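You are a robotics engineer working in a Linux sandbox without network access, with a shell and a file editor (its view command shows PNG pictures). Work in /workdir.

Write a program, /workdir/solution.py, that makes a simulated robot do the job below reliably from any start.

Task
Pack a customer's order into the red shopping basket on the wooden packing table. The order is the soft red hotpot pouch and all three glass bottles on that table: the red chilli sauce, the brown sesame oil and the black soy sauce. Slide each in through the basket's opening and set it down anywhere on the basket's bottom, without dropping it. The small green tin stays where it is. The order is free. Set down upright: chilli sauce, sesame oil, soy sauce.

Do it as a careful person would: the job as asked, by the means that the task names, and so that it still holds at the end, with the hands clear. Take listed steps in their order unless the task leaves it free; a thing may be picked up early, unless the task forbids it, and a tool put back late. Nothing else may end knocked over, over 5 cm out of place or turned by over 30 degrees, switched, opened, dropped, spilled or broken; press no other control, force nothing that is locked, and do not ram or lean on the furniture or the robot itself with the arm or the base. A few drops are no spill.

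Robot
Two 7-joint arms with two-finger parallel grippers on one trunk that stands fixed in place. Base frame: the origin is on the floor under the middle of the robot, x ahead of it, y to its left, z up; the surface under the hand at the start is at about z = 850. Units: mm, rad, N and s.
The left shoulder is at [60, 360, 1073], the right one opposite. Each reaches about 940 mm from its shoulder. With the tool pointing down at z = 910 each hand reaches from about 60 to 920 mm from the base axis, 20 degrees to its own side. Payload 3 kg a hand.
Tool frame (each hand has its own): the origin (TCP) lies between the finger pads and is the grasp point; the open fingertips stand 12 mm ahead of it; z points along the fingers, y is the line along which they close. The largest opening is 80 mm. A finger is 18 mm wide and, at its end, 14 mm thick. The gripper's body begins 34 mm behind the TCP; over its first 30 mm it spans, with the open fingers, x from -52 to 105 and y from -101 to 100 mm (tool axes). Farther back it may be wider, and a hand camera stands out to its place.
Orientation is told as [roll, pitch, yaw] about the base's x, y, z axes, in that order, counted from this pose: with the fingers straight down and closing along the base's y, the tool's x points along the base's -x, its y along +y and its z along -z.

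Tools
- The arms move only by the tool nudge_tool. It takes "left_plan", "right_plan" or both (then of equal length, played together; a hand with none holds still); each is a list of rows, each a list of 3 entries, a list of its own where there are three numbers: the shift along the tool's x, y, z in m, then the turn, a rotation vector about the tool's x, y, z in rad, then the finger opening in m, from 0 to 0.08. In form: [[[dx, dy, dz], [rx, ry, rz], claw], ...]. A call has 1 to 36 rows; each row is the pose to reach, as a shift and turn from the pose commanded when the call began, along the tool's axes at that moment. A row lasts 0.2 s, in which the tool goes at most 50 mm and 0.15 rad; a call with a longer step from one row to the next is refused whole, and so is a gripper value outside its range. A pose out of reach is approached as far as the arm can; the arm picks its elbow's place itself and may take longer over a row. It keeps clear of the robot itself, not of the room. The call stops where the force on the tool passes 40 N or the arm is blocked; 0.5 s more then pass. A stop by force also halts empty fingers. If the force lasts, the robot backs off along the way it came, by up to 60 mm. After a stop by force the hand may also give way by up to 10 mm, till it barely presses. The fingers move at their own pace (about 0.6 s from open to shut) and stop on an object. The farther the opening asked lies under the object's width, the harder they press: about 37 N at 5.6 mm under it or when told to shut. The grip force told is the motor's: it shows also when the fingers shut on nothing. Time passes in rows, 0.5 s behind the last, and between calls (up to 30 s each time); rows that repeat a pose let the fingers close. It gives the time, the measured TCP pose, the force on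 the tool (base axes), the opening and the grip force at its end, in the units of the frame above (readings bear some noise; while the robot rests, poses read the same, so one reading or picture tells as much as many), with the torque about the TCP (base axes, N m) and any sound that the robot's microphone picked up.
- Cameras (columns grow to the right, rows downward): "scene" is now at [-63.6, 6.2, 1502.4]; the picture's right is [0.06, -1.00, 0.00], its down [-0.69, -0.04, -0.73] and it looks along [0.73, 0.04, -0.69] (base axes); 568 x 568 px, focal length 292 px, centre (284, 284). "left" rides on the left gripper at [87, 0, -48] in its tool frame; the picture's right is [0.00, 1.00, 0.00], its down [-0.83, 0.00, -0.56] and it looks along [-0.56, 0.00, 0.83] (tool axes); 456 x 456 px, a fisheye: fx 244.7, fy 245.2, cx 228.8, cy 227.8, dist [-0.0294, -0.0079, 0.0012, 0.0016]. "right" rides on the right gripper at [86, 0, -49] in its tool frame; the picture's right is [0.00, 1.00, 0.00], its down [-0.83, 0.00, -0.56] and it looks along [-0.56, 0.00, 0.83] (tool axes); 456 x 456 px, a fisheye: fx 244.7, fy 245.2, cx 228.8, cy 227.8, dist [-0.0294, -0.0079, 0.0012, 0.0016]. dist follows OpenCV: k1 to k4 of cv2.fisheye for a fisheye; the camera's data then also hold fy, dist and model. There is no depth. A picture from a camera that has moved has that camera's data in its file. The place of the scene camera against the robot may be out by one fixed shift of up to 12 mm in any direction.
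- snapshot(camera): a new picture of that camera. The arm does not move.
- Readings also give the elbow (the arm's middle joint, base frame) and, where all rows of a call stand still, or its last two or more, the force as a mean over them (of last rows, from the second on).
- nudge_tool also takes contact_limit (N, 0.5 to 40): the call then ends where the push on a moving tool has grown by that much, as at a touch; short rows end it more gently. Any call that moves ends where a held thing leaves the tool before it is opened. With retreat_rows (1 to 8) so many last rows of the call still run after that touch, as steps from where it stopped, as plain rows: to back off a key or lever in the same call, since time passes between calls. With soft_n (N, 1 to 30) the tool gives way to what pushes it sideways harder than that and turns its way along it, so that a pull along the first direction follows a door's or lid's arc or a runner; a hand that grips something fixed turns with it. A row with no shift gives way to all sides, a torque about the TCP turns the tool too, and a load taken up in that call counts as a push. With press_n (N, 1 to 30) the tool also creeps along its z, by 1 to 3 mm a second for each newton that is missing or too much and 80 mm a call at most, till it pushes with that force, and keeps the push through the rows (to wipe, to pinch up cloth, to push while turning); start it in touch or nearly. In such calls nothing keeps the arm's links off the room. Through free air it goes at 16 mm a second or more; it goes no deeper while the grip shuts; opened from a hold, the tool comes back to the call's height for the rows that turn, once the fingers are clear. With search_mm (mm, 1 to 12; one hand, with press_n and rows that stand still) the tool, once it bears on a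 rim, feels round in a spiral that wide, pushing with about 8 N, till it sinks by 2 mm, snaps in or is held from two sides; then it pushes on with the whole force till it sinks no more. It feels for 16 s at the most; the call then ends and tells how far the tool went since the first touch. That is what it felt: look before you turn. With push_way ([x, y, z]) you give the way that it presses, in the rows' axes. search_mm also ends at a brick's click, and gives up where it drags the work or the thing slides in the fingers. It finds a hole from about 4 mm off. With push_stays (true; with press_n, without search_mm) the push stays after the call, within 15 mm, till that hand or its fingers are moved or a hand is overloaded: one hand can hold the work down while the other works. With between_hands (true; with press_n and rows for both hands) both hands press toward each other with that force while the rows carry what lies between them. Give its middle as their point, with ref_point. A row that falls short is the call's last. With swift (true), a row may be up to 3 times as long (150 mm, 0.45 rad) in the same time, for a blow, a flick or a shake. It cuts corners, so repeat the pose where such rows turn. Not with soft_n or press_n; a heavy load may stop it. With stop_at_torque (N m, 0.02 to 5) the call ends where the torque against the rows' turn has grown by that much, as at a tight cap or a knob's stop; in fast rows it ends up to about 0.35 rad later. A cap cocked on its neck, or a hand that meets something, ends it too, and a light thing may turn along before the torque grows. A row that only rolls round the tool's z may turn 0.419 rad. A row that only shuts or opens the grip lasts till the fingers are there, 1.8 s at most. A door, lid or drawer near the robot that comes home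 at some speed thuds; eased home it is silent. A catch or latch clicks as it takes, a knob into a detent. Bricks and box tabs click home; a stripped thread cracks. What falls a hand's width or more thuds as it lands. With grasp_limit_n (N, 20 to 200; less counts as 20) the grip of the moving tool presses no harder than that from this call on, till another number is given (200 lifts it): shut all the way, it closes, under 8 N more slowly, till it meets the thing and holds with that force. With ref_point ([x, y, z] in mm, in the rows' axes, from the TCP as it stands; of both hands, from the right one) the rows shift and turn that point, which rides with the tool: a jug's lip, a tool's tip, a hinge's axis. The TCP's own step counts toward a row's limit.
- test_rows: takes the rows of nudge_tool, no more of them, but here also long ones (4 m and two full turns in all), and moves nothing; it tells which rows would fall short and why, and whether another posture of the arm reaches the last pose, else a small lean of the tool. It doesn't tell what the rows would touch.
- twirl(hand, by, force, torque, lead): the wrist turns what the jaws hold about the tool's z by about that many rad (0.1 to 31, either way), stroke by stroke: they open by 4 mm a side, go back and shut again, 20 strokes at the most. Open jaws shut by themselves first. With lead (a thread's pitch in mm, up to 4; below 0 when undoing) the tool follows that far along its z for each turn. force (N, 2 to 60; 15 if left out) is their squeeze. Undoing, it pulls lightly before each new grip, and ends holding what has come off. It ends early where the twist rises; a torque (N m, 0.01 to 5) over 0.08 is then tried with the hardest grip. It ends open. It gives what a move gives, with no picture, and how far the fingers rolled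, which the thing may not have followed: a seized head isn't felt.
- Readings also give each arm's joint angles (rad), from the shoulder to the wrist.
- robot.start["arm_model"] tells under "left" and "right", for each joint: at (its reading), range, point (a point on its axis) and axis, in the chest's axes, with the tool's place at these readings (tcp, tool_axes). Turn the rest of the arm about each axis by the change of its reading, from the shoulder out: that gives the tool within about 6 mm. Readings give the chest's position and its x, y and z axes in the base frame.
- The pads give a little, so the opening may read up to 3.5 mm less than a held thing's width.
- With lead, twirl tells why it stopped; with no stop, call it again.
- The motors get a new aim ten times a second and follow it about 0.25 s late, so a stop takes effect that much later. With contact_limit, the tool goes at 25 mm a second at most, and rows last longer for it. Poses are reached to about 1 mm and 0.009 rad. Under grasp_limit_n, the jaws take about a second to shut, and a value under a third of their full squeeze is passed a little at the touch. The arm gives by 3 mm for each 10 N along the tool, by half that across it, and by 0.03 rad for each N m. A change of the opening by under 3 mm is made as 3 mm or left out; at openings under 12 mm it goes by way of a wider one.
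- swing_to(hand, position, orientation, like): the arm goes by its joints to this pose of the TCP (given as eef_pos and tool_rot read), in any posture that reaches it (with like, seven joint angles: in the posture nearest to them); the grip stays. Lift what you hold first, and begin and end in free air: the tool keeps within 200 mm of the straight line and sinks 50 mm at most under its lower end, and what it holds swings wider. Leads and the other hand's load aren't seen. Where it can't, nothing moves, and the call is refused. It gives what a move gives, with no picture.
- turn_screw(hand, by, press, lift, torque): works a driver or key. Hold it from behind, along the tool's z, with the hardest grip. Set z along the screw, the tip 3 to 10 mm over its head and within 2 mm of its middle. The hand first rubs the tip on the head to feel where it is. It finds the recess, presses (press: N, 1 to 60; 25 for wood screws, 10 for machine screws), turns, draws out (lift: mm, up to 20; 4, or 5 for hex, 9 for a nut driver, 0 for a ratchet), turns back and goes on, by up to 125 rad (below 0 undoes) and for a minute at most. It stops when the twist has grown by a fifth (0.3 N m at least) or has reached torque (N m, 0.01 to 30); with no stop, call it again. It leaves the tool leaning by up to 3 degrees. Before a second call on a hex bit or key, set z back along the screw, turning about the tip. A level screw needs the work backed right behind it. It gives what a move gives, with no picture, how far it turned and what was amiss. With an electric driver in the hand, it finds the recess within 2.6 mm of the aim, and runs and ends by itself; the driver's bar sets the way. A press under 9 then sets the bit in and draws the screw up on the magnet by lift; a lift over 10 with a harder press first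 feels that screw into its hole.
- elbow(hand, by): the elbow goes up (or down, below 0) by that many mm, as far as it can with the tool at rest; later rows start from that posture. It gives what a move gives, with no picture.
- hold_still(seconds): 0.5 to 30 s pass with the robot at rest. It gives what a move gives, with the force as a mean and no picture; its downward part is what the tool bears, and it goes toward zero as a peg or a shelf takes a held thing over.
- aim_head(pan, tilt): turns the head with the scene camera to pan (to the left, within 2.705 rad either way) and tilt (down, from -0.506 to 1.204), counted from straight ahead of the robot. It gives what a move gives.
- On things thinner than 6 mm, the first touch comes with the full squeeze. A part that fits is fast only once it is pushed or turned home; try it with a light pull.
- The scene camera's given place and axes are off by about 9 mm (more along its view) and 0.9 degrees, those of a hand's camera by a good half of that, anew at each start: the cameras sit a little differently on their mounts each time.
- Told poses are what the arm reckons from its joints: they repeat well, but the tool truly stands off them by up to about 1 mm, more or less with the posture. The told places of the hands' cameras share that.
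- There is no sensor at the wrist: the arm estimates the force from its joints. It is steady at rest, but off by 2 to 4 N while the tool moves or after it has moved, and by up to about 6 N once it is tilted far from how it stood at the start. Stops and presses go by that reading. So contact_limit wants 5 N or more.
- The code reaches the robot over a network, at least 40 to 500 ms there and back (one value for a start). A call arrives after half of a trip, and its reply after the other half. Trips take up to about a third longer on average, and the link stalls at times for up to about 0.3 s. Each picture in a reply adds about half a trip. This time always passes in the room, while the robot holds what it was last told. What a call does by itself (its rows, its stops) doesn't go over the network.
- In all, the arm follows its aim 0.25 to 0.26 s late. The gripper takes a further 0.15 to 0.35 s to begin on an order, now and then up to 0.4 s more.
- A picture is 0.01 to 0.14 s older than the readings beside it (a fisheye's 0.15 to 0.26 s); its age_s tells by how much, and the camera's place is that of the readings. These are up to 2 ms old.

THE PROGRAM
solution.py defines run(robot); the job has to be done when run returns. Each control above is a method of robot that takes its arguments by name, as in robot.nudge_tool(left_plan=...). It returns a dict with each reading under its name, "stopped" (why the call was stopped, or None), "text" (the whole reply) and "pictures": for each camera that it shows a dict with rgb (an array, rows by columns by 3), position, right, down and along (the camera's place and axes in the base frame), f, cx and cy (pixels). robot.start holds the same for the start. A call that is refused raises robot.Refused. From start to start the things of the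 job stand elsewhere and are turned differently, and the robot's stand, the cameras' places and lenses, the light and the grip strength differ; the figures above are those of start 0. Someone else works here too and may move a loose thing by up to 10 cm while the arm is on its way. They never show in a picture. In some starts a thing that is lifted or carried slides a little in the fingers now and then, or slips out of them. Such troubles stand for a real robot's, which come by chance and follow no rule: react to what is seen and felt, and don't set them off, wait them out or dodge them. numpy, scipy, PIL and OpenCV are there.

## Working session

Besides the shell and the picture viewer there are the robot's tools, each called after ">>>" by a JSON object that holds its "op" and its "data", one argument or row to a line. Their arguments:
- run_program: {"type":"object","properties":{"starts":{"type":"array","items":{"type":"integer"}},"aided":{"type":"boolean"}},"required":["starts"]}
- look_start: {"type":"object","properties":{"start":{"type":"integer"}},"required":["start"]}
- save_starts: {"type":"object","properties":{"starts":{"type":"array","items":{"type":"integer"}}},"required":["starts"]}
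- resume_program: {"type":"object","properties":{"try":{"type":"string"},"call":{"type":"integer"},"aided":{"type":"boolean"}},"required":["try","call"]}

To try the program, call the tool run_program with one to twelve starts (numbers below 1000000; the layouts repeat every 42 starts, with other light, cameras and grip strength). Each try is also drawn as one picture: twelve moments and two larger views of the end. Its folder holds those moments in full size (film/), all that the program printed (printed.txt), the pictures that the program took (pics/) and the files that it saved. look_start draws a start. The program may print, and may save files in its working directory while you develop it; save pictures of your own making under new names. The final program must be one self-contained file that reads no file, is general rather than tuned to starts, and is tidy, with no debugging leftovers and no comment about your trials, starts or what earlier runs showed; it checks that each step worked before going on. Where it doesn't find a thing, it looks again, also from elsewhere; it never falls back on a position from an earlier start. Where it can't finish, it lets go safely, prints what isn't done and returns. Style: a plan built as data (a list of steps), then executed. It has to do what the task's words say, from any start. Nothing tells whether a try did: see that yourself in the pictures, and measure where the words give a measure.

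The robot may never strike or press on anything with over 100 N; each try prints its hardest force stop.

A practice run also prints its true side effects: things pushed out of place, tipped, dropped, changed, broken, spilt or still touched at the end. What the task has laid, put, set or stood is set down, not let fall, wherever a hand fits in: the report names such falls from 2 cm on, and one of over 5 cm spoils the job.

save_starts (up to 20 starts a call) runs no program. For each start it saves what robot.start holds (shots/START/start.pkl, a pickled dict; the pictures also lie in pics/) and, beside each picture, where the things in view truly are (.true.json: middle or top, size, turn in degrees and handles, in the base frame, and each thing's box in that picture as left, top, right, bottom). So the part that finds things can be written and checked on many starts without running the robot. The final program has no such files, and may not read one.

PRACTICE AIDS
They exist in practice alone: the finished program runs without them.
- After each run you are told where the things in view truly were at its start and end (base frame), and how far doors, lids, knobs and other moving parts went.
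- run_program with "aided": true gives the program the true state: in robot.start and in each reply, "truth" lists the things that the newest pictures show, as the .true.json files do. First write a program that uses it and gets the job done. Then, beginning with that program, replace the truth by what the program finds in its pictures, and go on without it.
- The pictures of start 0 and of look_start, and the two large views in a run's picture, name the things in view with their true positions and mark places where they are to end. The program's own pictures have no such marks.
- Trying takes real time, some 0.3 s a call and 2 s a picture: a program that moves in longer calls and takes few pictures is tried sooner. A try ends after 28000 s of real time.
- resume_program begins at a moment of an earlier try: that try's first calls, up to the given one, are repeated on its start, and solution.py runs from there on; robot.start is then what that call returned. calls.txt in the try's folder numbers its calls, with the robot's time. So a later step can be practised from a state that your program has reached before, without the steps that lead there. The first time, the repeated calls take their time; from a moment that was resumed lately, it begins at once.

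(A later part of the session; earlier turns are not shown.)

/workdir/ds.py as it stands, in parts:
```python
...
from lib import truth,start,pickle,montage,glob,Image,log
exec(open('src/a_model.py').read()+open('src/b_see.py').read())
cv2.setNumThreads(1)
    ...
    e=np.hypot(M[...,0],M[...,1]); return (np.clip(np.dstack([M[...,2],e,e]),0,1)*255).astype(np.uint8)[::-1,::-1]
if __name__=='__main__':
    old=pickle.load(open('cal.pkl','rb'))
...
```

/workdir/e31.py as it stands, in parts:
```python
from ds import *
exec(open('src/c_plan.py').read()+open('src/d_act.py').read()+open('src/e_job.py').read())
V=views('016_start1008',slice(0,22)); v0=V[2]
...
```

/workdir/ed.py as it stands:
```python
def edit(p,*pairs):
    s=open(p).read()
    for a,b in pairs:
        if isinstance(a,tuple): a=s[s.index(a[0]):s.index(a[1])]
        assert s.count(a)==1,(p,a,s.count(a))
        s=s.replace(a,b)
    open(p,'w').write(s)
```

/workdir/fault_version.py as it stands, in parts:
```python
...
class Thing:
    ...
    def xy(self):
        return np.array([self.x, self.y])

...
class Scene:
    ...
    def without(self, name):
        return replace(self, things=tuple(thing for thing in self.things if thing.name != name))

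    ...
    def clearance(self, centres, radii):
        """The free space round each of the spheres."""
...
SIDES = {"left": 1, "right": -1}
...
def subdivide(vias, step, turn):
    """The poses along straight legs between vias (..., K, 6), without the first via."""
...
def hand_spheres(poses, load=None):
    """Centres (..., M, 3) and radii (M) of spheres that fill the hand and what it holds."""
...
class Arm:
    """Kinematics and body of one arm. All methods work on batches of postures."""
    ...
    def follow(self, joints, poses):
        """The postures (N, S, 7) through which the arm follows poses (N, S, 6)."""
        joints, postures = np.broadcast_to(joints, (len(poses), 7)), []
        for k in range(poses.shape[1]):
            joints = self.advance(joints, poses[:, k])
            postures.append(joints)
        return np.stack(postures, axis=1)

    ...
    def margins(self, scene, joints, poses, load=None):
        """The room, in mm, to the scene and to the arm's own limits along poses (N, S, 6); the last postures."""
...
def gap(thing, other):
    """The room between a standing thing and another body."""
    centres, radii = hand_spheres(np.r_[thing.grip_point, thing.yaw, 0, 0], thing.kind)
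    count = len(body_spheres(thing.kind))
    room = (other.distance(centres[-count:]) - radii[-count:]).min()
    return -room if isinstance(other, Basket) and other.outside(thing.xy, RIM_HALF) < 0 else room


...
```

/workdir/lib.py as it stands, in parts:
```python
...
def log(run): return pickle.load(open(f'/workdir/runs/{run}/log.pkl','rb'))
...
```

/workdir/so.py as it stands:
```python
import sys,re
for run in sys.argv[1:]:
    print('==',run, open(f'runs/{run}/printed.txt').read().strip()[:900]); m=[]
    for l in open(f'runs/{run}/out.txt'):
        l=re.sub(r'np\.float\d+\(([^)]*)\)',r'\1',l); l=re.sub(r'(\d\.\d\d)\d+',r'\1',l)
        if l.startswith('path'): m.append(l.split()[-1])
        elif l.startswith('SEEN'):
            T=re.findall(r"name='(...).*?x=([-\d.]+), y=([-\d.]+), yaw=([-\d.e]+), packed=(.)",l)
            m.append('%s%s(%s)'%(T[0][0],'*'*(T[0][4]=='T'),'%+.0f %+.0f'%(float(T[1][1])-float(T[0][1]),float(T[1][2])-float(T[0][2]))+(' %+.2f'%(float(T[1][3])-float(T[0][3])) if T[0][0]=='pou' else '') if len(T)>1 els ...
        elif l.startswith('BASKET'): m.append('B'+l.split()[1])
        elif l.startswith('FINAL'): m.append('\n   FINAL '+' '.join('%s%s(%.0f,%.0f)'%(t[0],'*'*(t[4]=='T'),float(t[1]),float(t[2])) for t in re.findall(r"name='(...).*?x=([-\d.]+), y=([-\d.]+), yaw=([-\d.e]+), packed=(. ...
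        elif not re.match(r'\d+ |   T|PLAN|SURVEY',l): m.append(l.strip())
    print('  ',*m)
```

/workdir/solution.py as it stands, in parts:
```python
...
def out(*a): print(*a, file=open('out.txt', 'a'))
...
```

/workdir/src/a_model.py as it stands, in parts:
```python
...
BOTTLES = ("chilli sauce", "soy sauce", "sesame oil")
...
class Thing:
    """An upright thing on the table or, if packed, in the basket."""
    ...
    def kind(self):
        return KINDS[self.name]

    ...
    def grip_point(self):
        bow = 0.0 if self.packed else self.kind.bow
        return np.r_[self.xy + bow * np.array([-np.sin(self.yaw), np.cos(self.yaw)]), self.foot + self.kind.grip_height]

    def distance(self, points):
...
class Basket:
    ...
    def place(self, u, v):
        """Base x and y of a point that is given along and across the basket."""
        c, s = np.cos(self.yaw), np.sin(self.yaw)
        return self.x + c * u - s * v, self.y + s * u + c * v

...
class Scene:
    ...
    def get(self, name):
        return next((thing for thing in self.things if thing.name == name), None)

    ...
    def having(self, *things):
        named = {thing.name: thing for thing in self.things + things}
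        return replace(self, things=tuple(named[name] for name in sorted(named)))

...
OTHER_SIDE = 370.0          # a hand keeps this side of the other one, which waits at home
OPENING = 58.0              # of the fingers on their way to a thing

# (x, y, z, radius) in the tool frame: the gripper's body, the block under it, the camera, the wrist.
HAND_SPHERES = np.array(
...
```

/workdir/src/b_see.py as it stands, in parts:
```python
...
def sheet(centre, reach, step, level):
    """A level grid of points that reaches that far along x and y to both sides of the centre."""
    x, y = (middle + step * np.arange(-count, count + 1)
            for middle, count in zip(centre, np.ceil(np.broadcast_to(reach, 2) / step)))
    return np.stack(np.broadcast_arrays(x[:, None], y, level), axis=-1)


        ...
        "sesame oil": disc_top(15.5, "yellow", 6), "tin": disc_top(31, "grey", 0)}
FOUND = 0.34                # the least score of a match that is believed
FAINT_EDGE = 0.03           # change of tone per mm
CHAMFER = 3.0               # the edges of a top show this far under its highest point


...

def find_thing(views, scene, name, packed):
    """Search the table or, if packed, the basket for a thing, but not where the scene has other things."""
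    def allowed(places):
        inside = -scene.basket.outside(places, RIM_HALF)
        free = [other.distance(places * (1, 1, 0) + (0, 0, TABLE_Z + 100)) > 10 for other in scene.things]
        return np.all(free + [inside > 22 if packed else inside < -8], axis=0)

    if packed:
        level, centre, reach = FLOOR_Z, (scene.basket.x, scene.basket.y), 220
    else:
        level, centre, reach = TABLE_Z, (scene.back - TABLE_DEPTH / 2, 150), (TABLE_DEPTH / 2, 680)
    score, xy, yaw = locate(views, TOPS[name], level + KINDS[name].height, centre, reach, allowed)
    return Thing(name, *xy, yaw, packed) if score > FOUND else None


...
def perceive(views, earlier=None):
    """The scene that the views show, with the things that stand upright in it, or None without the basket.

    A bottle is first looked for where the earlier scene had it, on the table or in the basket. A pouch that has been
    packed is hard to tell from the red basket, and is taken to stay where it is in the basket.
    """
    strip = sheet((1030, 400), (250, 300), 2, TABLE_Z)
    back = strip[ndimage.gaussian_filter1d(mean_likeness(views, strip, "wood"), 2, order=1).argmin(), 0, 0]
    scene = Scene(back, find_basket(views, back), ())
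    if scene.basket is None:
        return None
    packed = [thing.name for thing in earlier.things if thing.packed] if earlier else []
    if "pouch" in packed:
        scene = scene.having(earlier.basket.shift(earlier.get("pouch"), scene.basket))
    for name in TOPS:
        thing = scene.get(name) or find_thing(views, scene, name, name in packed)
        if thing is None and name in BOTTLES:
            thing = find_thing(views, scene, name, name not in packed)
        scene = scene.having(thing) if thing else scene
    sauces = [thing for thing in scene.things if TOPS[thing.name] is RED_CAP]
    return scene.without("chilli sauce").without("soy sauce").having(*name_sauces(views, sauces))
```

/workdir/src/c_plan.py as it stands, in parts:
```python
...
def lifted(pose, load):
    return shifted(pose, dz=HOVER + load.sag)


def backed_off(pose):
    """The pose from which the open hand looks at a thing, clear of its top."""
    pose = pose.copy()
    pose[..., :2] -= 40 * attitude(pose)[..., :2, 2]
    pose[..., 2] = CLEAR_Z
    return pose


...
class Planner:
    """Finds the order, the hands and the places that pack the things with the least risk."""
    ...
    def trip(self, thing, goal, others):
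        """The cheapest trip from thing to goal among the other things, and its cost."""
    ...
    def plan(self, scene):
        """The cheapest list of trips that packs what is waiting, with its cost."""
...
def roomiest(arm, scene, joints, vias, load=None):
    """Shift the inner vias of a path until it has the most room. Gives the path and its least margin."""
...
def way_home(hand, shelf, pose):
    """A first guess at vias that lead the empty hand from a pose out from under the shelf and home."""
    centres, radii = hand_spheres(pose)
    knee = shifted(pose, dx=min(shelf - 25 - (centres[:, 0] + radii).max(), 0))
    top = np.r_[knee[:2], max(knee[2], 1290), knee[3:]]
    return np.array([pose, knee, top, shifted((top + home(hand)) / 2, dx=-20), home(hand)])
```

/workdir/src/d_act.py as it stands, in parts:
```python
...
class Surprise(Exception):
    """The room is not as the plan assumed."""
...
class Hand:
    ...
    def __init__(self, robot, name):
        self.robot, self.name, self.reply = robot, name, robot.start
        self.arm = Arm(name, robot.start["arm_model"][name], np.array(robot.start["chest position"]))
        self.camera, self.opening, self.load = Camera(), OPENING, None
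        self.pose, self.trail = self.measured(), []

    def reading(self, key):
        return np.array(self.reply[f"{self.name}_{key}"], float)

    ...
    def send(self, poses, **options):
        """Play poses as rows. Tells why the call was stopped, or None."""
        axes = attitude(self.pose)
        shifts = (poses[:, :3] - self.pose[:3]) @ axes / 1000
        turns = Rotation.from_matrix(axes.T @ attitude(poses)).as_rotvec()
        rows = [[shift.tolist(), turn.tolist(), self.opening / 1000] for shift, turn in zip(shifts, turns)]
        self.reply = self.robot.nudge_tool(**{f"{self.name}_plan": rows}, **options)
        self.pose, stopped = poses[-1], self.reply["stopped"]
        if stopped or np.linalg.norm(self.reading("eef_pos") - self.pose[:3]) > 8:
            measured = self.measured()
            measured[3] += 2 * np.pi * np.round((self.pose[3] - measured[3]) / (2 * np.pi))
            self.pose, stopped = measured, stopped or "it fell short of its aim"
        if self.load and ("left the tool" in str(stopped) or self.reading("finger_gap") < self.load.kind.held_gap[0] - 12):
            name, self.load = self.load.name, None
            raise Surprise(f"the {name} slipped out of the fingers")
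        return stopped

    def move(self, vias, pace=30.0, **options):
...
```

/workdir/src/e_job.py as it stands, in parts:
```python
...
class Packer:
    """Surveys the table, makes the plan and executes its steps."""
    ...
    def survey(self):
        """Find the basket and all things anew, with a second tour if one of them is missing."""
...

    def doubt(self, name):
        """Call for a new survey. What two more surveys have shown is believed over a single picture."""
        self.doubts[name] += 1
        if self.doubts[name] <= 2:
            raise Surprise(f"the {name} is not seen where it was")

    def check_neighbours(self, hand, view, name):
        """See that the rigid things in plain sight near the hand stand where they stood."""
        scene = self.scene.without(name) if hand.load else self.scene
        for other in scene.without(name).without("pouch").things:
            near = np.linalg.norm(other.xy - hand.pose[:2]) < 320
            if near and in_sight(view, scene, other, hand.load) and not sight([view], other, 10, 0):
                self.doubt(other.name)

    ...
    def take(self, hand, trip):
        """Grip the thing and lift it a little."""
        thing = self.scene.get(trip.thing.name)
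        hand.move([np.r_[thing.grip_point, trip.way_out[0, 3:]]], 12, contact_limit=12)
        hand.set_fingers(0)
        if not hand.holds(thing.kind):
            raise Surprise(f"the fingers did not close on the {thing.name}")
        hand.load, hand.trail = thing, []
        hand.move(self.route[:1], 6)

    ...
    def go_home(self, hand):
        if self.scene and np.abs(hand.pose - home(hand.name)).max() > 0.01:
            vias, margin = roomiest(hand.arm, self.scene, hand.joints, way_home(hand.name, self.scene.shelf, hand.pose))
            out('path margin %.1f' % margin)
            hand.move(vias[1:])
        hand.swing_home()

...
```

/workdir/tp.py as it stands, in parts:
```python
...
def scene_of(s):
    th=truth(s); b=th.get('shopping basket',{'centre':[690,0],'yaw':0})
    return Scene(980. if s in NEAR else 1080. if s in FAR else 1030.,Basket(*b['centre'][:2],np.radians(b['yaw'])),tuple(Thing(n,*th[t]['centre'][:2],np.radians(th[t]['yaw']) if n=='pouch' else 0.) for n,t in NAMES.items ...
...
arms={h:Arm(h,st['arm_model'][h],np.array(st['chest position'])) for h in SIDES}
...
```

```bash
cd /workdir; python3 - <<'EOF'
from ed import edit
edit('src/b_see.py',
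 ('''FOUND = 0.34                # the least score of a match that is believed
''','''FOUND = 0.34                # the least score of a match that is believed
FOUND_CAP = 0.25            # the same for a cap over the table, where little else looks like one
CERTAIN = 0.42              # the same for a match that contradicts what has been done
'''),
 ('def find_thing(views, scene, name, packed):','''def searches(name, packed):
    """Where to look for a thing, first where it was last known: whether in the basket, and the least score there."""
    if name not in BOTTLES:
        return [(False, CERTAIN if packed else FOUND)]
    return [(True, FOUND), (False, FOUND_CAP)] if packed else [(False, FOUND_CAP), (True, FOUND)]


def find_thing(views, scene, name, packed, least):'''),
 ('return Thing(name, *xy, yaw, packed) if score > FOUND else None','return Thing(name, *xy, yaw, packed) if score > least else None'),
 (('        thing = scene.get(name) or find_thing','    sauces = [thing'),'''        for in_basket, least in searches(name, name in packed):
            thing = find_thing(views, scene, name, in_basket, least)
            if thing:
                scene = scene.having(thing)
                break
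'''),
 (('    A bottle is first looked for where','    strip = sheet('),'''    A packed pouch is hard to tell from the red basket. Unless it shows on the table, it is taken to stay where it was.
    """
'''))
edit('src/e_job.py',
 (('    def doubt(','    def check_neighbours'),'''    def doubt(self, name, finding="is not seen where it was"):
        """Call for a new survey. What two more surveys have shown is believed over a single picture or reading."""
        self.doubts[name, finding] += 1
        if self.doubts[name, finding] <= 2:
            raise Surprise(f"the {name} {finding}")

'''),
 ('''        hand.load, hand.trail = thing, []
''','''        if hand.reading("finger_gap") < EMPTY_GAP:
            self.doubt(thing.name, "is not felt between the fingers")
        hand.load, hand.trail = thing, []
'''),
 ('''            vias, margin = roomiest(hand.arm, self.scene, hand.joints, way_home(hand.name, self.scene.shelf, hand.pose))
            out('path margin %.1f' % margin)
''','''            vias, _ = roomiest(hand.arm, self.scene, hand.joints, way_home(hand.name, self.scene.shelf, hand.pose))
'''))
edit('src/a_model.py',
 ('''OPENING = 58.0              # of the fingers on their way to a thing
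''','''OPENING = 58.0              # of the fingers on their way to a thing
EMPTY_GAP = 0.4             # fingers that shut on nothing read less
'''),
 ('''        return np.r_[self.xy + bow * np.array([-np.sin(self.yaw), np.cos(self.yaw)]), self.foot + self.kind.grip_height]
''','''        back = np.array([-np.sin(self.yaw), np.cos(self.yaw)])
        return np.r_[self.xy + bow * back, self.foot + self.kind.grip_height]
'''))
edit('src/d_act.py',
 ('''        if self.load and ("left the tool" in str(stopped) or self.reading("finger_gap") < self.load.kind.held_gap[0] - 12):
            name, self.load = self.load.name, None
            raise Surprise(f"the {name} slipped out of the fingers")
        return stopped
''','''        if self.load:
            self.check_load(stopped)
        return stopped

    def check_load(self, stopped):
        if "left the tool" in str(stopped) or self.reading("finger_gap") < self.load.kind.held_gap[0] - 12:
            name, self.load = self.load.name, None
            raise Surprise(f"the {name} slipped out of the fingers")
'''))
EOF
cat > final.sh <<'EOF'
cat src/a_model.py src/b_see.py src/c_plan.py src/d_act.py src/e_job.py | grep -v '^ *out(' > solution.py && python3 -m py_compile solution.py
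EOF
sh final.sh; awk 'length>120{print FILENAME": "FNR": "length}' solution.py; wc -l solution.py; grep -n "out(\|truth\|open(" solution.py
python3 - <<'EOF'
import ast,re
src=open('/workdir/solution.py').read(); tree=ast.parse(src)
names=set()
for n in ast.walk(tree):
    if isinstance(n,(ast.FunctionDef,ast.ClassDef)): names.add(n.name)
    if isinstance(n,ast.Name) and isinstance(n.ctx,ast.Store): names.add(n.id)
    if isinstance(n,ast.alias): names.add(n.asname or n.name)
    if isinstance(n,ast.Attribute) and isinstance(n.ctx,ast.Store): names.add(n.attr)
print('used once:',[k for k in sorted(names) if len(re.findall(r'\b'+re.escape(k)+r'\b',src))<2])
for f in ast.walk(tree):
    if isinstance(f,ast.FunctionDef):
        st={n.id for n in ast.walk(f) if isinstance(n,ast.Name) and isinstance(n.ctx,ast.Store)}|{a.arg for a in f.args.args}
        ld={n.id for n in ast.walk(f) if isinstance(n,ast.Name) and isinstance(n.ctx,ast.Load)}
        if st-ld-{'_','self'}: print(f.name,st-ld-{'_','self'})
EOF
```

```text
1242 solution.py
144:    def without(self, name):
590:    return view.sample(points[None])[1].all() and scene.without(thing.name).clearance(rays, np.zeros(1)).min() > 0
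660:    return scene.without("chilli sauce").without("soy sauce").having(*name_sauces(views, sauces))
844:            for cost, trips in self.routes(thing, scene.without(thing.name).things):
1119:        scene = self.scene.without(name) if hand.load else self.scene
1120:        for other in scene.without(name).without("pouch").things:
1158:        self.route, margin = roomiest(hand.arm, self.scene.without(thing.name), hand.joints, vias, thing.kind)
used once: []
```

```bash
cd /workdir; cat > src/dev_fault2.py <<'EOF'

# ---- fault injection (dev only)
_survey, _take = Packer.survey, Packer.take
STATE = Counter()
def survey(self):
    STATE['survey'] += 1
    if STATE['survey'] == 2:
        self.scene = self.scene.having(Thing('pouch', *self.scene.basket.place(-112, 0), self.scene.basket.yaw + np.pi / 2, True)); out('FAULT believed packed')
    _survey(self)
Packer.survey = survey
def take(self, hand, trip):
    if trip.thing.name == 'pouch' and not STATE['pouch']:
        STATE['pouch'] += 1; out('FAULT empty grip')
        move = hand.move; hand.move = lambda *a, **k: None
        try: _take(self, hand, trip)
        finally: del hand.move
    else: _take(self, hand, trip)
Packer.take = take
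EOF
cat src/a_model.py src/b_see.py src/c_plan.py src/d_act.py src/e_job.py src/dev_log.py src/dev_fault2.py > solution.py && python3 -m py_compile solution.py; python3 -c "print([ (s,s%42) for s in (2123,2128)])"
```

```text
[(2123, 23), (2128, 28)]
```

>>> {"op": "run_program", "data": {
  "starts": [2123,2128]
}}

```text
start 2123: the program ran to its end; ended at 470 s after 258 calls; force stops 0; side effects: none; picture: runs/018_start2123/film.png
truly, at the start (base frame, mm): chilli sauce bottle middle [417.0, 150.0, 975.0], turned 0.0 degrees; basket top [656.0, -254.0, 854.0], turned -26.0 degrees; sesame oil bottle middle [552.0, 319.0, 968.0], turned -84.0 degrees; hotpot base pouch middle [597.0, 150.0, 985.0], turned 0.0 degrees; soy sauce bottle middle [651.0, 423.0, 975.0], turned -156.0 degrees; shopping basket left handle middle [511.0, -183.0, 1084.0], turned to 90.0 degrees (shut 90.0, open -12.0); shopping basket right handle middle [802.0, -323.0, 1084.0], turned to 90.0 degrees (shut 90.0, open -12.0); shopping basket middle [656.0, -254.0, 965.0], turned -26.0 degrees; small dark soy carton middle [850.0, -250.0, 1470.0], turned -91.0 degrees; mint tin middle [417.0, 450.0, 883.0], turned 0.0 degrees; small vinegar carton middle [850.0, 30.0, 1470.0], turned -91.0 degrees
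truly, at the end (base frame, mm): chilli sauce bottle middle [523.0, -251.0, 979.0], turned -42.0 degrees; basket top [656.0, -254.0, 854.0], turned -26.0 degrees; sesame oil bottle middle [571.0, -150.0, 971.0], turned -139.0 degrees; hotpot base pouch middle [696.0, -323.0, 988.0]; soy sauce bottle middle [645.0, -187.0, 979.0], turned 141.0 degrees; small cooking wine carton middle [850.0, 590.0, 1470.0], turned -89.0 degrees; small noodle carton middle [850.0, 310.0, 1470.0], turned -86.0 degrees; shopping basket left handle middle [511.0, -183.0, 1084.0], turned to 90.0 degrees (shut 90.0, open -12.0); small dark soy carton middle [850.0, -250.0, 1470.0], turned -91.0 degrees
truly, parts that move: shopping basket left handle turns from 90 (shut) to -12 (open) degrees: 90 at the start, 90 to 90 on the way, 90 at the end; shopping basket right handle turns from 90 (shut) to -12 (open) degrees: 90 at the start, 90 to 90 on the way, 90 at the end; packing table third bay top drawer slides from 0 (shut) to 336 (open) mm: 0 at the start, 0 to 0 on the way, 0 at the end
Looking again: the pouch is not felt between the fingers.
Looking again: there is no room to carry the sesame oil.

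start 2128: the program ran to its end; ended at 517 s after 245 calls; force stops 0; side effects: none; picture: runs/018_start2128/film.png
truly, at the start (base frame, mm): chilli sauce bottle middle [506.0, 60.0, 975.0], turned 177.0 degrees; basket top [722.0, -344.0, 854.0], turned -104.0 degrees; sesame oil bottle middle [541.0, 172.0, 968.0], turned 82.0 degrees; hotpot base pouch middle [800.0, 21.0, 985.0], turned 0.0 degrees; soy sauce bottle middle [897.0, 329.0, 975.0], turned -102.0 degrees; shopping basket right handle middle [684.0, -501.0, 1084.0], turned to 90.0 degrees (shut 90.0, open -12.0); shopping basket middle [722.0, -344.0, 965.0], turned -104.0 degrees; shopping basket left handle middle [762.0, -187.0, 1084.0], turned to 90.0 degrees (shut 90.0, open -12.0); mint tin middle [620.0, 321.0, 883.0], turned 0.0 degrees
truly, at the end (base frame, mm): chilli sauce bottle middle [803.0, -239.0, 979.0], turned 143.0 degrees; basket top [722.0, -344.0, 854.0], turned -104.0 degrees; sesame oil bottle middle [784.0, -317.0, 971.0], turned 37.0 degrees; hotpot base pouch middle [685.0, -448.0, 988.0]; soy sauce bottle middle [697.0, -213.0, 979.0], turned -155.0 degrees; shopping basket right handle middle [684.0, -501.0, 1084.0], turned to 90.0 degrees (shut 90.0, open -12.0)
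truly, parts that move: shopping basket right handle turns from 90 (shut) to -12 (open) degrees: 90 at the start, 90 to 90 on the way, 90 at the end; shopping basket left handle turns from 90 (shut) to -12 (open) degrees: 90 at the start, 90 to 90 on the way, 90 at the end; packing table third bay top drawer slides from 0 (shut) to 336 (open) mm: 0 at the start, 0 to 0 on the way, 0 at the end
Looking again: the pouch is not felt between the fingers.
```

```bash
cd /workdir; python3 so.py 018_start2123 | cut -c1-700; cat tp.py | head -40; cat > e40.py <<'EOF'
from ds import *
import re
exec(open('src/c_plan.py').read()+open('src/d_act.py').read()+open('src/e_job.py').read())
def parse(x): return eval(re.sub(r'np\.float\d+\(([^)]*)\)',r'\1',x))
def parts(arm,scene,joints,vias,load):
    poses=subdivide(np.array([vias]),22,.1); m,_=arm.margins(scene,joints,poses,load); Q=arm.follow(joints,poses)[0]; k=m[0].argmin()
    lim=np.minimum(Q-arm.range[:,0],arm.range[:,1]-Q)
    print(' min %.1f at %d/%d'%(m.min(),k,m.shape[1]),poses[0,k],'q',Q[k],'lim',lim[k].argmin()+1,'%.2f'%lim[k].min(),'swing %.2f'%np.abs(np.diff(Q,axis=0)).max(),'clear %.1f'%scene.clearance(*hand_spheres(poses[0,k:k+1],load)).min())
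if __name__=='__main__':
  for run,si in (('018_start2123',1),('017_start31345',0),('015_start55',0)):
    st,l=log(run); arms={h:Arm(h,st['arm_model'][h],np.array(st['chest position'])) for h in SIDES}
    sc=parse([x for x in open(f'runs/{run}/out.txt') if x.startswith('SURVEY')][si][7:])
    _,trips=Planner(arms,sc).plan(sc); print(run)
    for t in trips:
        arm=arms[t.hand]; v=way_home(t.hand,sc.shelf,backed_off(t.way_out[0]))[::-1]; v,_=roomiest(arm,sc,arm.home_joints,v); q=arm.follow(arm.home_joints,subdivide(v[None],22,.1))[0,-1]
        vias=[lifted(t.way_out[0],t.thing.kind),*t.way_out[2:],(t.way_out[-1]+t.way_in[-1])/2,*t.way_in[:0:-1]]
        r,m=roomiest(arm,sc.without(t.thing.name),q,vias,t.thing.kind); print(t.hand,t.thing.name,t.goal.xy,round(m,1))
        if m<5: print(np.array(vias)); parts(arm,sc.without(t.thing.name),q,vias,t.thing.kind); parts(arm,sc.without(t.thing.name),q,r,t.thing.kind)
        sc=sc.having(t.outcome)
EOF
python3 e40.py
```

```text
== 018_start2123 Looking again: the pouch is not felt between the fingers.
Looking again: there is no room to carry the sesame oil.
   20.7 pou(-3 -0 -0.02) 20.7 FAULT empty grip FAULT believed packed 27.0 ses(+0 -2) -14.0 20.7 pou(-1 +0 -0.01) 20.7 B0.52 pou*(-1 +4 +0.22) 25.7 soy(+0 -2) 20.2 B0.50 soy*(-3 +0) 27.7 ses(+0 -3) 20.0 B0.53 ses*(-3 +2) 27.7 chi(+1 +0) 19.8 B0.63 chi*(-0 +2) 
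   FINAL chi*(522,-249) pou*(706,-327) ses*(570,-148) soy*(644,-186) tin(418,452)
import sys,time,os
os.environ['OMP_NUM_THREADS']=os.environ['OPENBLAS_NUM_THREADS']='1'
from lib import truth,start,pickle
exec(open('src/a_model.py').read()+open('src/c_plan.py').read())
np.set_printoptions(precision=2,suppress=True,linewidth=170)
NAMES={'chilli sauce':'chilli sauce bottle','soy sauce':'soy sauce bottle','sesame oil':'sesame oil bottle','pouch':'hotpot base pouch','tin':'mint tin'}
NEAR={2,8,10,13,14,15,16,18,19,22,23,24}; FAR={6,11}
def scene_of(s):
    th=truth(s); b=th.get('shopping basket',{'centre':[690,0],'yaw':0})
    return Scene(980. if s in NEAR else 1080. if s in FAR else 1030.,Basket(*b['centre'][:2],np.radians(b['yaw'])),tuple(Thing(n,*th[t]['centre'][:2],np.radians(th[t]['yaw']) if n=='pouch' else 0.) for n,t in NAMES.items()))
st=start(0)
arms={h:Arm(h,st['arm_model'][h],np.array(st['chest position'])) for h in SIDES}
def show(plan): return ' | '.join('%s %s%s l%.0f h%.0f>%.0f r%.0f>%.0f (%.0f,%.0f)'%(t.hand[0].upper(),t.thing.name[:3],'' if t.goal.packed else '*',np.degrees(t.way_out[0,4]),np.degrees(t.way_out[0,3]),np.degrees(t.way_in[0,3]),np.degrees(t.way_out[0,5]),np.degrees(t.way_in[0,5]),t.goal.x,t.goal.y) for t in plan).replace(' r0>0','').replace(' r-0>-0','')
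if __name__=='__main__':
  for s in map(int,sys.argv[1:]):
    sc=scene_of(s); t=time.time()
    c,plan=Planner(arms,sc).plan(sc)
    print(s,'cost %.1f'%c,'%.0fs'%(time.time()-t),show(plan),flush=True)
018_start2123
right sesame oil [ 788.21 -255.06] -14.6
[[ 551.51  319.55 1090.      0.94    0.89    0.  ]
 [ 551.51  319.55 1090.      0.94    0.89    0.  ]
 [ 551.51  319.55 1372.      0.94    0.89    0.  ]
 [ 612.23   32.25 1372.      0.54    0.89    0.  ]
 [ 672.95 -255.06 1372.      0.14    0.89    0.  ]
 [ 672.95 -255.06 1184.      0.14    0.89    0.  ]
 [ 788.21 -255.06 1094.      0.14    0.89    0.  ]]
 min -43.0 at 57/58 [ 788.21 -255.06 1094.      0.14    0.89    0.  ] q [-0.01  0.32  0.11  1.96 -0.36 -0.03 -2.84] lim 6 0.54 swing 0.23 clear 24.0
 min -14.7 at 57/58 [ 788.21 -255.06 1094.      0.14    0.89    0.  ] q [ 0.29  0.32 -0.11  1.96  0.34 -0.03 -3.43] lim 7 0.22 swing 0.22 clear 24.0
right chilli sauce [ 715.92 -220.8 ] 19.9
left soy sauce [592.  70.] 26.5
right soy sauce [ 667.96 -322.01] 20.5
017_start31345
right sesame oil [ 720.92 -272.82] 24.2
right chilli sauce [ 749.96 -138.28] 19.8
left soy sauce [ 676.51 -170.  ] 16.0
left pouch [ 559.17 -281.67] -30.6
[[ 793.14  193.78 1122.      1.59    0.89   -0.58]
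 [ 621.14  107.78 1122.      1.59    0.89   -0.58]
 [ 621.14  107.78 1372.      1.59    0.89   -0.58]
 [ 590.16  -86.94 1372.      0.21    0.89   -0.29]
 [ 559.17 -281.67 1372.     -1.16    0.89    0.  ]
 [ 559.17 -281.67 1126.     -1.16    0.89    0.  ]
 [ 559.17 -281.67 1126.     -1.16    0.89    0.  ]]
 min -45.8 at 63/64 [ 559.17 -281.67 1126.     -1.16    0.89    0.  ] q [-1.93 -0.54  2.79  1.5   0.97  0.38 -4.11] lim 7 -0.46 swing 0.13 clear 21.7
 min -31.3 at 59/60 [ 559.17 -281.67 1126.     -1.16    0.89    0.  ] q [-2.24 -0.5   3.18  1.54  0.67  0.27 -3.96] lim 3 -0.31 swing 0.18 clear 21.7
015_start55
right sesame oil [ 720.06 -271.59] 24.2
right chilli sauce [ 748.57 -136.93] 19.8
left soy sauce [ 675.25 -168.94] 16.0
left pouch [ 558.35 -281.07] -30.3
[[ 794.14  194.78 1122.      1.59    0.89   -0.58]
 [ 621.14  108.28 1122.      1.59    0.89   -0.58]
 [ 621.14  108.28 1372.      1.59    0.89   -0.58]
 [ 589.74  -86.39 1372.      0.22    0.89   -0.29]
 [ 558.35 -281.07 1372.     -1.16    0.89    0.  ]
 [ 558.35 -281.07 1126.     -1.16    0.89    0.  ]
 [ 558.35 -281.07 1126.     -1.16    0.89    0.  ]]
 min -45.5 at 63/64 [ 558.35 -281.07 1126.     -1.16    0.89    0.  ] q [-1.93 -0.53  2.79  1.51  0.97  0.37 -4.1 ] lim 7 -0.45 swing 0.13 clear 21.7
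 min -30.9 at 58/59 [ 558.35 -281.07 1126.     -1.16    0.89    0.  ] q [-2.23 -0.5   3.17  1.55  0.67  0.27 -3.95] lim 3 -0.31 swing 0.18 clear 21.7
```

```bash
cd /workdir; cat > e41.py <<'EOF'
from tp import *
import re,glob
def surveyed(s):
    f=sorted(g for g in glob.glob('runs/01[0-7]_start*/out.txt') if int(g.split('start')[1].split('/')[0])%42==s and 'SURVEY Scene' in open(g).read() and g[5:8]!='016')
    if not f: return scene_of(s)
    x=[x for x in open(f[-1]) if x.startswith('SURVEY')][0]
    return eval(re.sub(r'np\.float\d+\(([^)]*)\)',r'\1',x)[7:])
def moved(sc,rng):
    for _ in range(200):
        t=sc.things[rng.integers(5)]
        if t.name=='tin': continue
        a,d=rng.uniform(0,6.28),rng.uniform(40,100); m=replace(t,x=t.x+d*np.cos(a),y=t.y+d*np.sin(a))
        if sc.back-565<m.x<sc.back-(90 if t.name=='pouch' else 45) and all(gap(m,o)>8 for o in sc.without(t.name).things+(sc.basket,)): return sc.having(m),m
def simulate(sc):
    setbacks=[]; total=0; low=99
    for rounds in range(12):
        c,trips=Planner(arms,sc,setbacks).plan(sc)
        if not trips: break
        for t in trips:
            arm=arms[t.hand]; v=way_home(t.hand,sc.shelf,backed_off(t.way_out[0]))[::-1]; v,m=roomiest(arm,sc,arm.home_joints,v)
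            if m<0: setbacks.append((t.hand,t.thing)); break
            q=arm.follow(arm.home_joints,subdivide(v[None],22,.1))[0,-1]
            vias=[lifted(t.way_out[0],t.thing.kind),*t.way_out[2:],(t.way_out[-1]+t.way_in[-1])/2,*t.way_in[:0:-1]]
            r,m2=roomiest(arm,sc.without(t.thing.name),q,vias,t.thing.kind)
            if m2<-2: setbacks.append((t.hand,t.goal)); break
            sc=sc.having(t.goal); total+=1; low=min(low,m,m2)
        else:
            if not sc.waiting: break
    return 'trips %d low %.0f setbacks %d left %s'%(total,low,len(setbacks),[t.name for t in sc.waiting])
if __name__=='__main__':
    for k in range(int(sys.argv[1]),int(sys.argv[2]),2):
        s=k%30; sc,m=moved(surveyed(s),np.random.default_rng(k)); t0=time.time()
        print(k,m.name[:3],m.xy.round(),'back',sc.back,simulate(sc),'%.0fs'%(time.time()-t0),flush=True)
EOF
(python3 e41.py 0 60 > p0.txt 2>&1 & python3 e41.py 1 60 > p1.txt 2>&1; wait); cat p0.txt p1.txt | sort -n
```

```text
0 soy [758. 416.] back 1030.0 trips 8 low 20 setbacks 0 left [] 12s
1 ses [559. 328.] back 1030.0 trips 4 low 15 setbacks 0 left [] 11s
2 soy [681. 471.] back 980.0 trips 4 low 20 setbacks 0 left [] 10s
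3 chi [527. 343.] back 1030.0 trips 5 low 18 setbacks 0 left [] 10s
4 chi [721.  46.] back 1032.0 trips 6 low 13 setbacks 0 left [] 12s
5 soy [648. 168.] back 1030.0 trips 4 low 16 setbacks 0 left [] 13s
6 ses [588. 586.] back 1080.0 trips 5 low 20 setbacks 0 left [] 12s
7 soy [873. 290.] back 1030.0 trips 6 low 20 setbacks 0 left [] 14s
8 soy [773. 320.] back 980.0 trips 5 low 20 setbacks 0 left [] 12s
9 chi [566. -58.] back 1032.0 trips 4 low 20 setbacks 0 left [] 11s
10 pou [736. 226.] back 980.0 trips 4 low 19 setbacks 0 left [] 11s
11 chi [632. 208.] back 1080.0 trips 4 low 20 setbacks 0 left [] 11s
12 soy [866. 231.] back 1030.0 trips 6 low 18 setbacks 0 left [] 11s
13 chi [517. 139.] back 980.0 trips 5 low 16 setbacks 1 left [] 12s
14 chi [448. 403.] back 980.0 trips 4 low 20 setbacks 0 left [] 15s
15 pou [773.  94.] back 980.0 trips 4 low 20 setbacks 0 left [] 9s
16 ses [614. 315.] back 980.0 trips 4 low 18 setbacks 0 left [] 10s
17 pou [881. 416.] back 1030.0 trips 4 low 18 setbacks 0 left [] 8s
18 pou [687. -62.] back 980.0 trips 4 low 20 setbacks 0 left [] 10s
19 ses [631. 213.] back 1080.0 trips 5 low 20 setbacks 0 left [] 7s
20 pou [707. 290.] back 1030.0 trips 4 low 20 setbacks 0 left [] 11s
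21 soy [610. 440.] back 1030.0 trips 4 low 20 setbacks 0 left [] 10s
22 soy [713. 303.] back 980.0 trips 4 low 20 setbacks 0 left [] 13s
23 soy [710. 475.] back 978.0 trips 4 low 20 setbacks 0 left [] 10s
24 ses [517. 304.] back 980.0 trips 4 low 19 setbacks 0 left [] 9s
25 ses [601. 384.] back 1030.0 trips 5 low 11 setbacks 0 left [] 8s
26 pou [772. -65.] back 1030.0 trips 5 low 20 setbacks 0 left [] 12s
27 chi [598. 208.] back 1030.0 trips 4 low 12 setbacks 0 left [] 13s
28 soy [961. 272.] back 1082.0 trips 5 low 20 setbacks 0 left [] 10s
29 chi [508. 263.] back 1030.0 trips 4 low 20 setbacks 0 left [] 11s
30 chi [618. 277.] back 1030.0 trips 7 low 20 setbacks 0 left [] 11s
31 ses [586. 376.] back 1030.0 trips 4 low 15 setbacks 0 left [] 10s
32 chi [456.  44.] back 980.0 trips 4 low 20 setbacks 0 left [] 10s
33 soy [645. 405.] back 1030.0 trips 5 low 16 setbacks 0 left [] 9s
34 chi [808.  45.] back 1032.0 trips 6 low 13 setbacks 0 left [] 12s
35 chi [478. 155.] back 1030.0 trips 4 low 19 setbacks 0 left [] 12s
36 pou [861. 277.] back 1080.0 trips 5 low 20 setbacks 0 left [] 11s
37 chi [546.  15.] back 1030.0 trips 6 low 20 setbacks 0 left [] 13s
38 chi [607.  52.] back 980.0 trips 5 low 17 setbacks 0 left [] 11s
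39 soy [748. 177.] back 1032.0 trips 4 low 18 setbacks 0 left [] 12s
40 ses [467. 133.] back 980.0 trips 4 low 20 setbacks 0 left [] 12s
41 pou [805.  77.] back 1080.0 trips 5 low 20 setbacks 0 left [] 11s
42 chi [519.  78.] back 1030.0 trips 6 low 18 setbacks 0 left [] 11s
43 soy [651. 225.] back 980.0 trips 5 low 13 setbacks 1 left [] 12s
44 soy [738. 534.] back 980.0 trips 4 low 19 setbacks 0 left [] 14s
45 ses [440. 256.] back 980.0 trips 4 low 20 setbacks 0 left [] 8s
46 ses [705. 322.] back 980.0 trips 4 low 18 setbacks 0 left [] 10s
47 chi [516.  76.] back 1030.0 trips 4 low 18 setbacks 0 left [] 8s
48 chi [488. -44.] back 980.0 trips 4 low 20 setbacks 0 left [] 9s
49 pou [666.  97.] back 1080.0 trips 4 low 20 setbacks 0 left [] 6s
50 soy [833. 395.] back 1030.0 trips 4 low 20 setbacks 0 left [] 10s
51 soy [656. 543.] back 1030.0 trips 4 low 20 setbacks 0 left [] 10s
52 soy [635. 228.] back 980.0 trips 4 low 20 setbacks 0 left [] 12s
53 soy [638. 364.] back 978.0 trips 4 low 20 setbacks 0 left [] 9s
54 soy [533. 531.] back 980.0 trips 4 low 19 setbacks 0 left [] 8s
55 soy [787. 454.] back 1030.0 trips 5 low 10 setbacks 0 left [] 8s
56 pou [842.  13.] back 1030.0 trips 4 low 20 setbacks 0 left [] 12s
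57 chi [528. 183.] back 1030.0 trips 4 low 12 setbacks 0 left [] 12s
58 ses [581. 135.] back 1082.0 trips 5 low 20 setbacks 0 left [] 11s
59 soy [897. 441.] back 1030.0 trips 4 low 15 setbacks 0 left [] 10s
```

```bash
cd /workdir; sh final.sh; cp solution.py final_v1.py; grep -n "FAULT\|Logged\|pickle\|truth\|start[0-9]\| out(" solution.py; grep -n "#" solution.py | grep -v "# ---" | cut -c1-150; tail -22 solution.py
```

```text
25:SHELF_Z = 1355.0            # underside of the shelf over the table
26:SHELF_DEPTH = 260.0         # from the table's back edge to the shelf's front edge
27:FLOOR_Z = 854.0             # the basket's bottom, inside
28:RIM_Z = 1088.0              # top of the folded handles on the basket's rim
31:CLEAR_Z = 1150.0            # all things on the table are well below this height
32:CARRY_Z = 1372.0            # at this height of the hand a carried thing passes over all others
43:    held_gap: tuple = ()    # the least and the greatest opening of fingers that hold it
44:    sag: float = 0.0        # how far it stretches when it hangs
45:    bow: float = 0.0        # how far its top stands off to its back
129:    back: float             # x of the table's back edge
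203:FINGERS_DOWN = np.diag([-1.0, 1.0, -1.0])       # tool axes at roll, pitch, yaw = 0
205:ELBOW_STRAIGHT = 0.47       # joint 4 of a fully stretched arm
206:OTHER_SIDE = 370.0          # a hand keeps this side of the other one, which waits at home
207:OPENING = 58.0              # of the fingers on their way to a thing
208:EMPTY_GAP = 0.4             # fingers that shut on nothing read less
210:# (x, y, z, radius) in the tool frame: the gripper's body, the block under it, the camera, the wrist.
217:# (back from the wrist along the forearm, towards the forearm's side plate, radius)
335:CAMERA_SPREAD = np.array([0.007, 0.007, 0.007, 3.5, 3.5, 3.5])     # of a camera's turn and shift on its mount
336:WOOD = np.array([0.30, 0.44])       # log red/green and log green/blue of the table in neutral light
483:    edges: np.ndarray       # the squared normal at each point of the outline, times its weight
485:    fill: np.ndarray        # points that have the colour
486:    depth: float            # of those points under the top
487:    period: float = 0.0     # the turn after which it looks the same again; 0 if it is round
545:FOUND = 0.34                # the least score of a match that is believed
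546:FOUND_CAP = 0.25            # the same for a cap over the table, where little else looks like one
547:CERTAIN = 0.42              # the same for a match that contradicts what has been done
548:FAINT_EDGE = 0.03           # change of tone per mm
549:CHAMFER = 3.0               # the edges of a top show this far under its highest point
669:HOVER = 16.0                # a thing is lifted this far before it moves sideways
671:SETBACK_COST = 15.0         # of trying again where a hand has found its way barred
672:HOPELESS = 60.0             # the cost of leaving a thing unpacked
684:    way_out: np.ndarray     # vias from the grip on the thing up to carrying height
685:    way_in: np.ndarray      # the same from the grip on the goal
1010:ROUNDS = 10                 # surveys at the most
1011:# Poses of the left hand (x, y, z, heading and lean in degrees) for a survey, and for a second look.
1021:    action: str             # the method of Packer that does the step and checks it
                    hand.lower(hand.load.grip_point[2])
                if hand.pose[2] < CLEAR_Z or not hand.opening:
                    hand.release()
                self.go_home(hand)
                return True
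            except self.troubles as trouble:
                print(f"On the way back, {trouble}.")
        return False

    def report(self):
        for name in ORDER:
            thing = self.scene and self.scene.get(name)
            if not (thing and thing.packed):
                print(f"Not done: the {name} is not in the basket" + ("." if thing else ", and it was not found."))
            elif name in self.unseen:
                print(f"Not sure: the {name} was set down in the basket, but is not seen standing there.")


def run(robot):
    packer = Packer(robot)
    packer.pack()
    packer.report()
```

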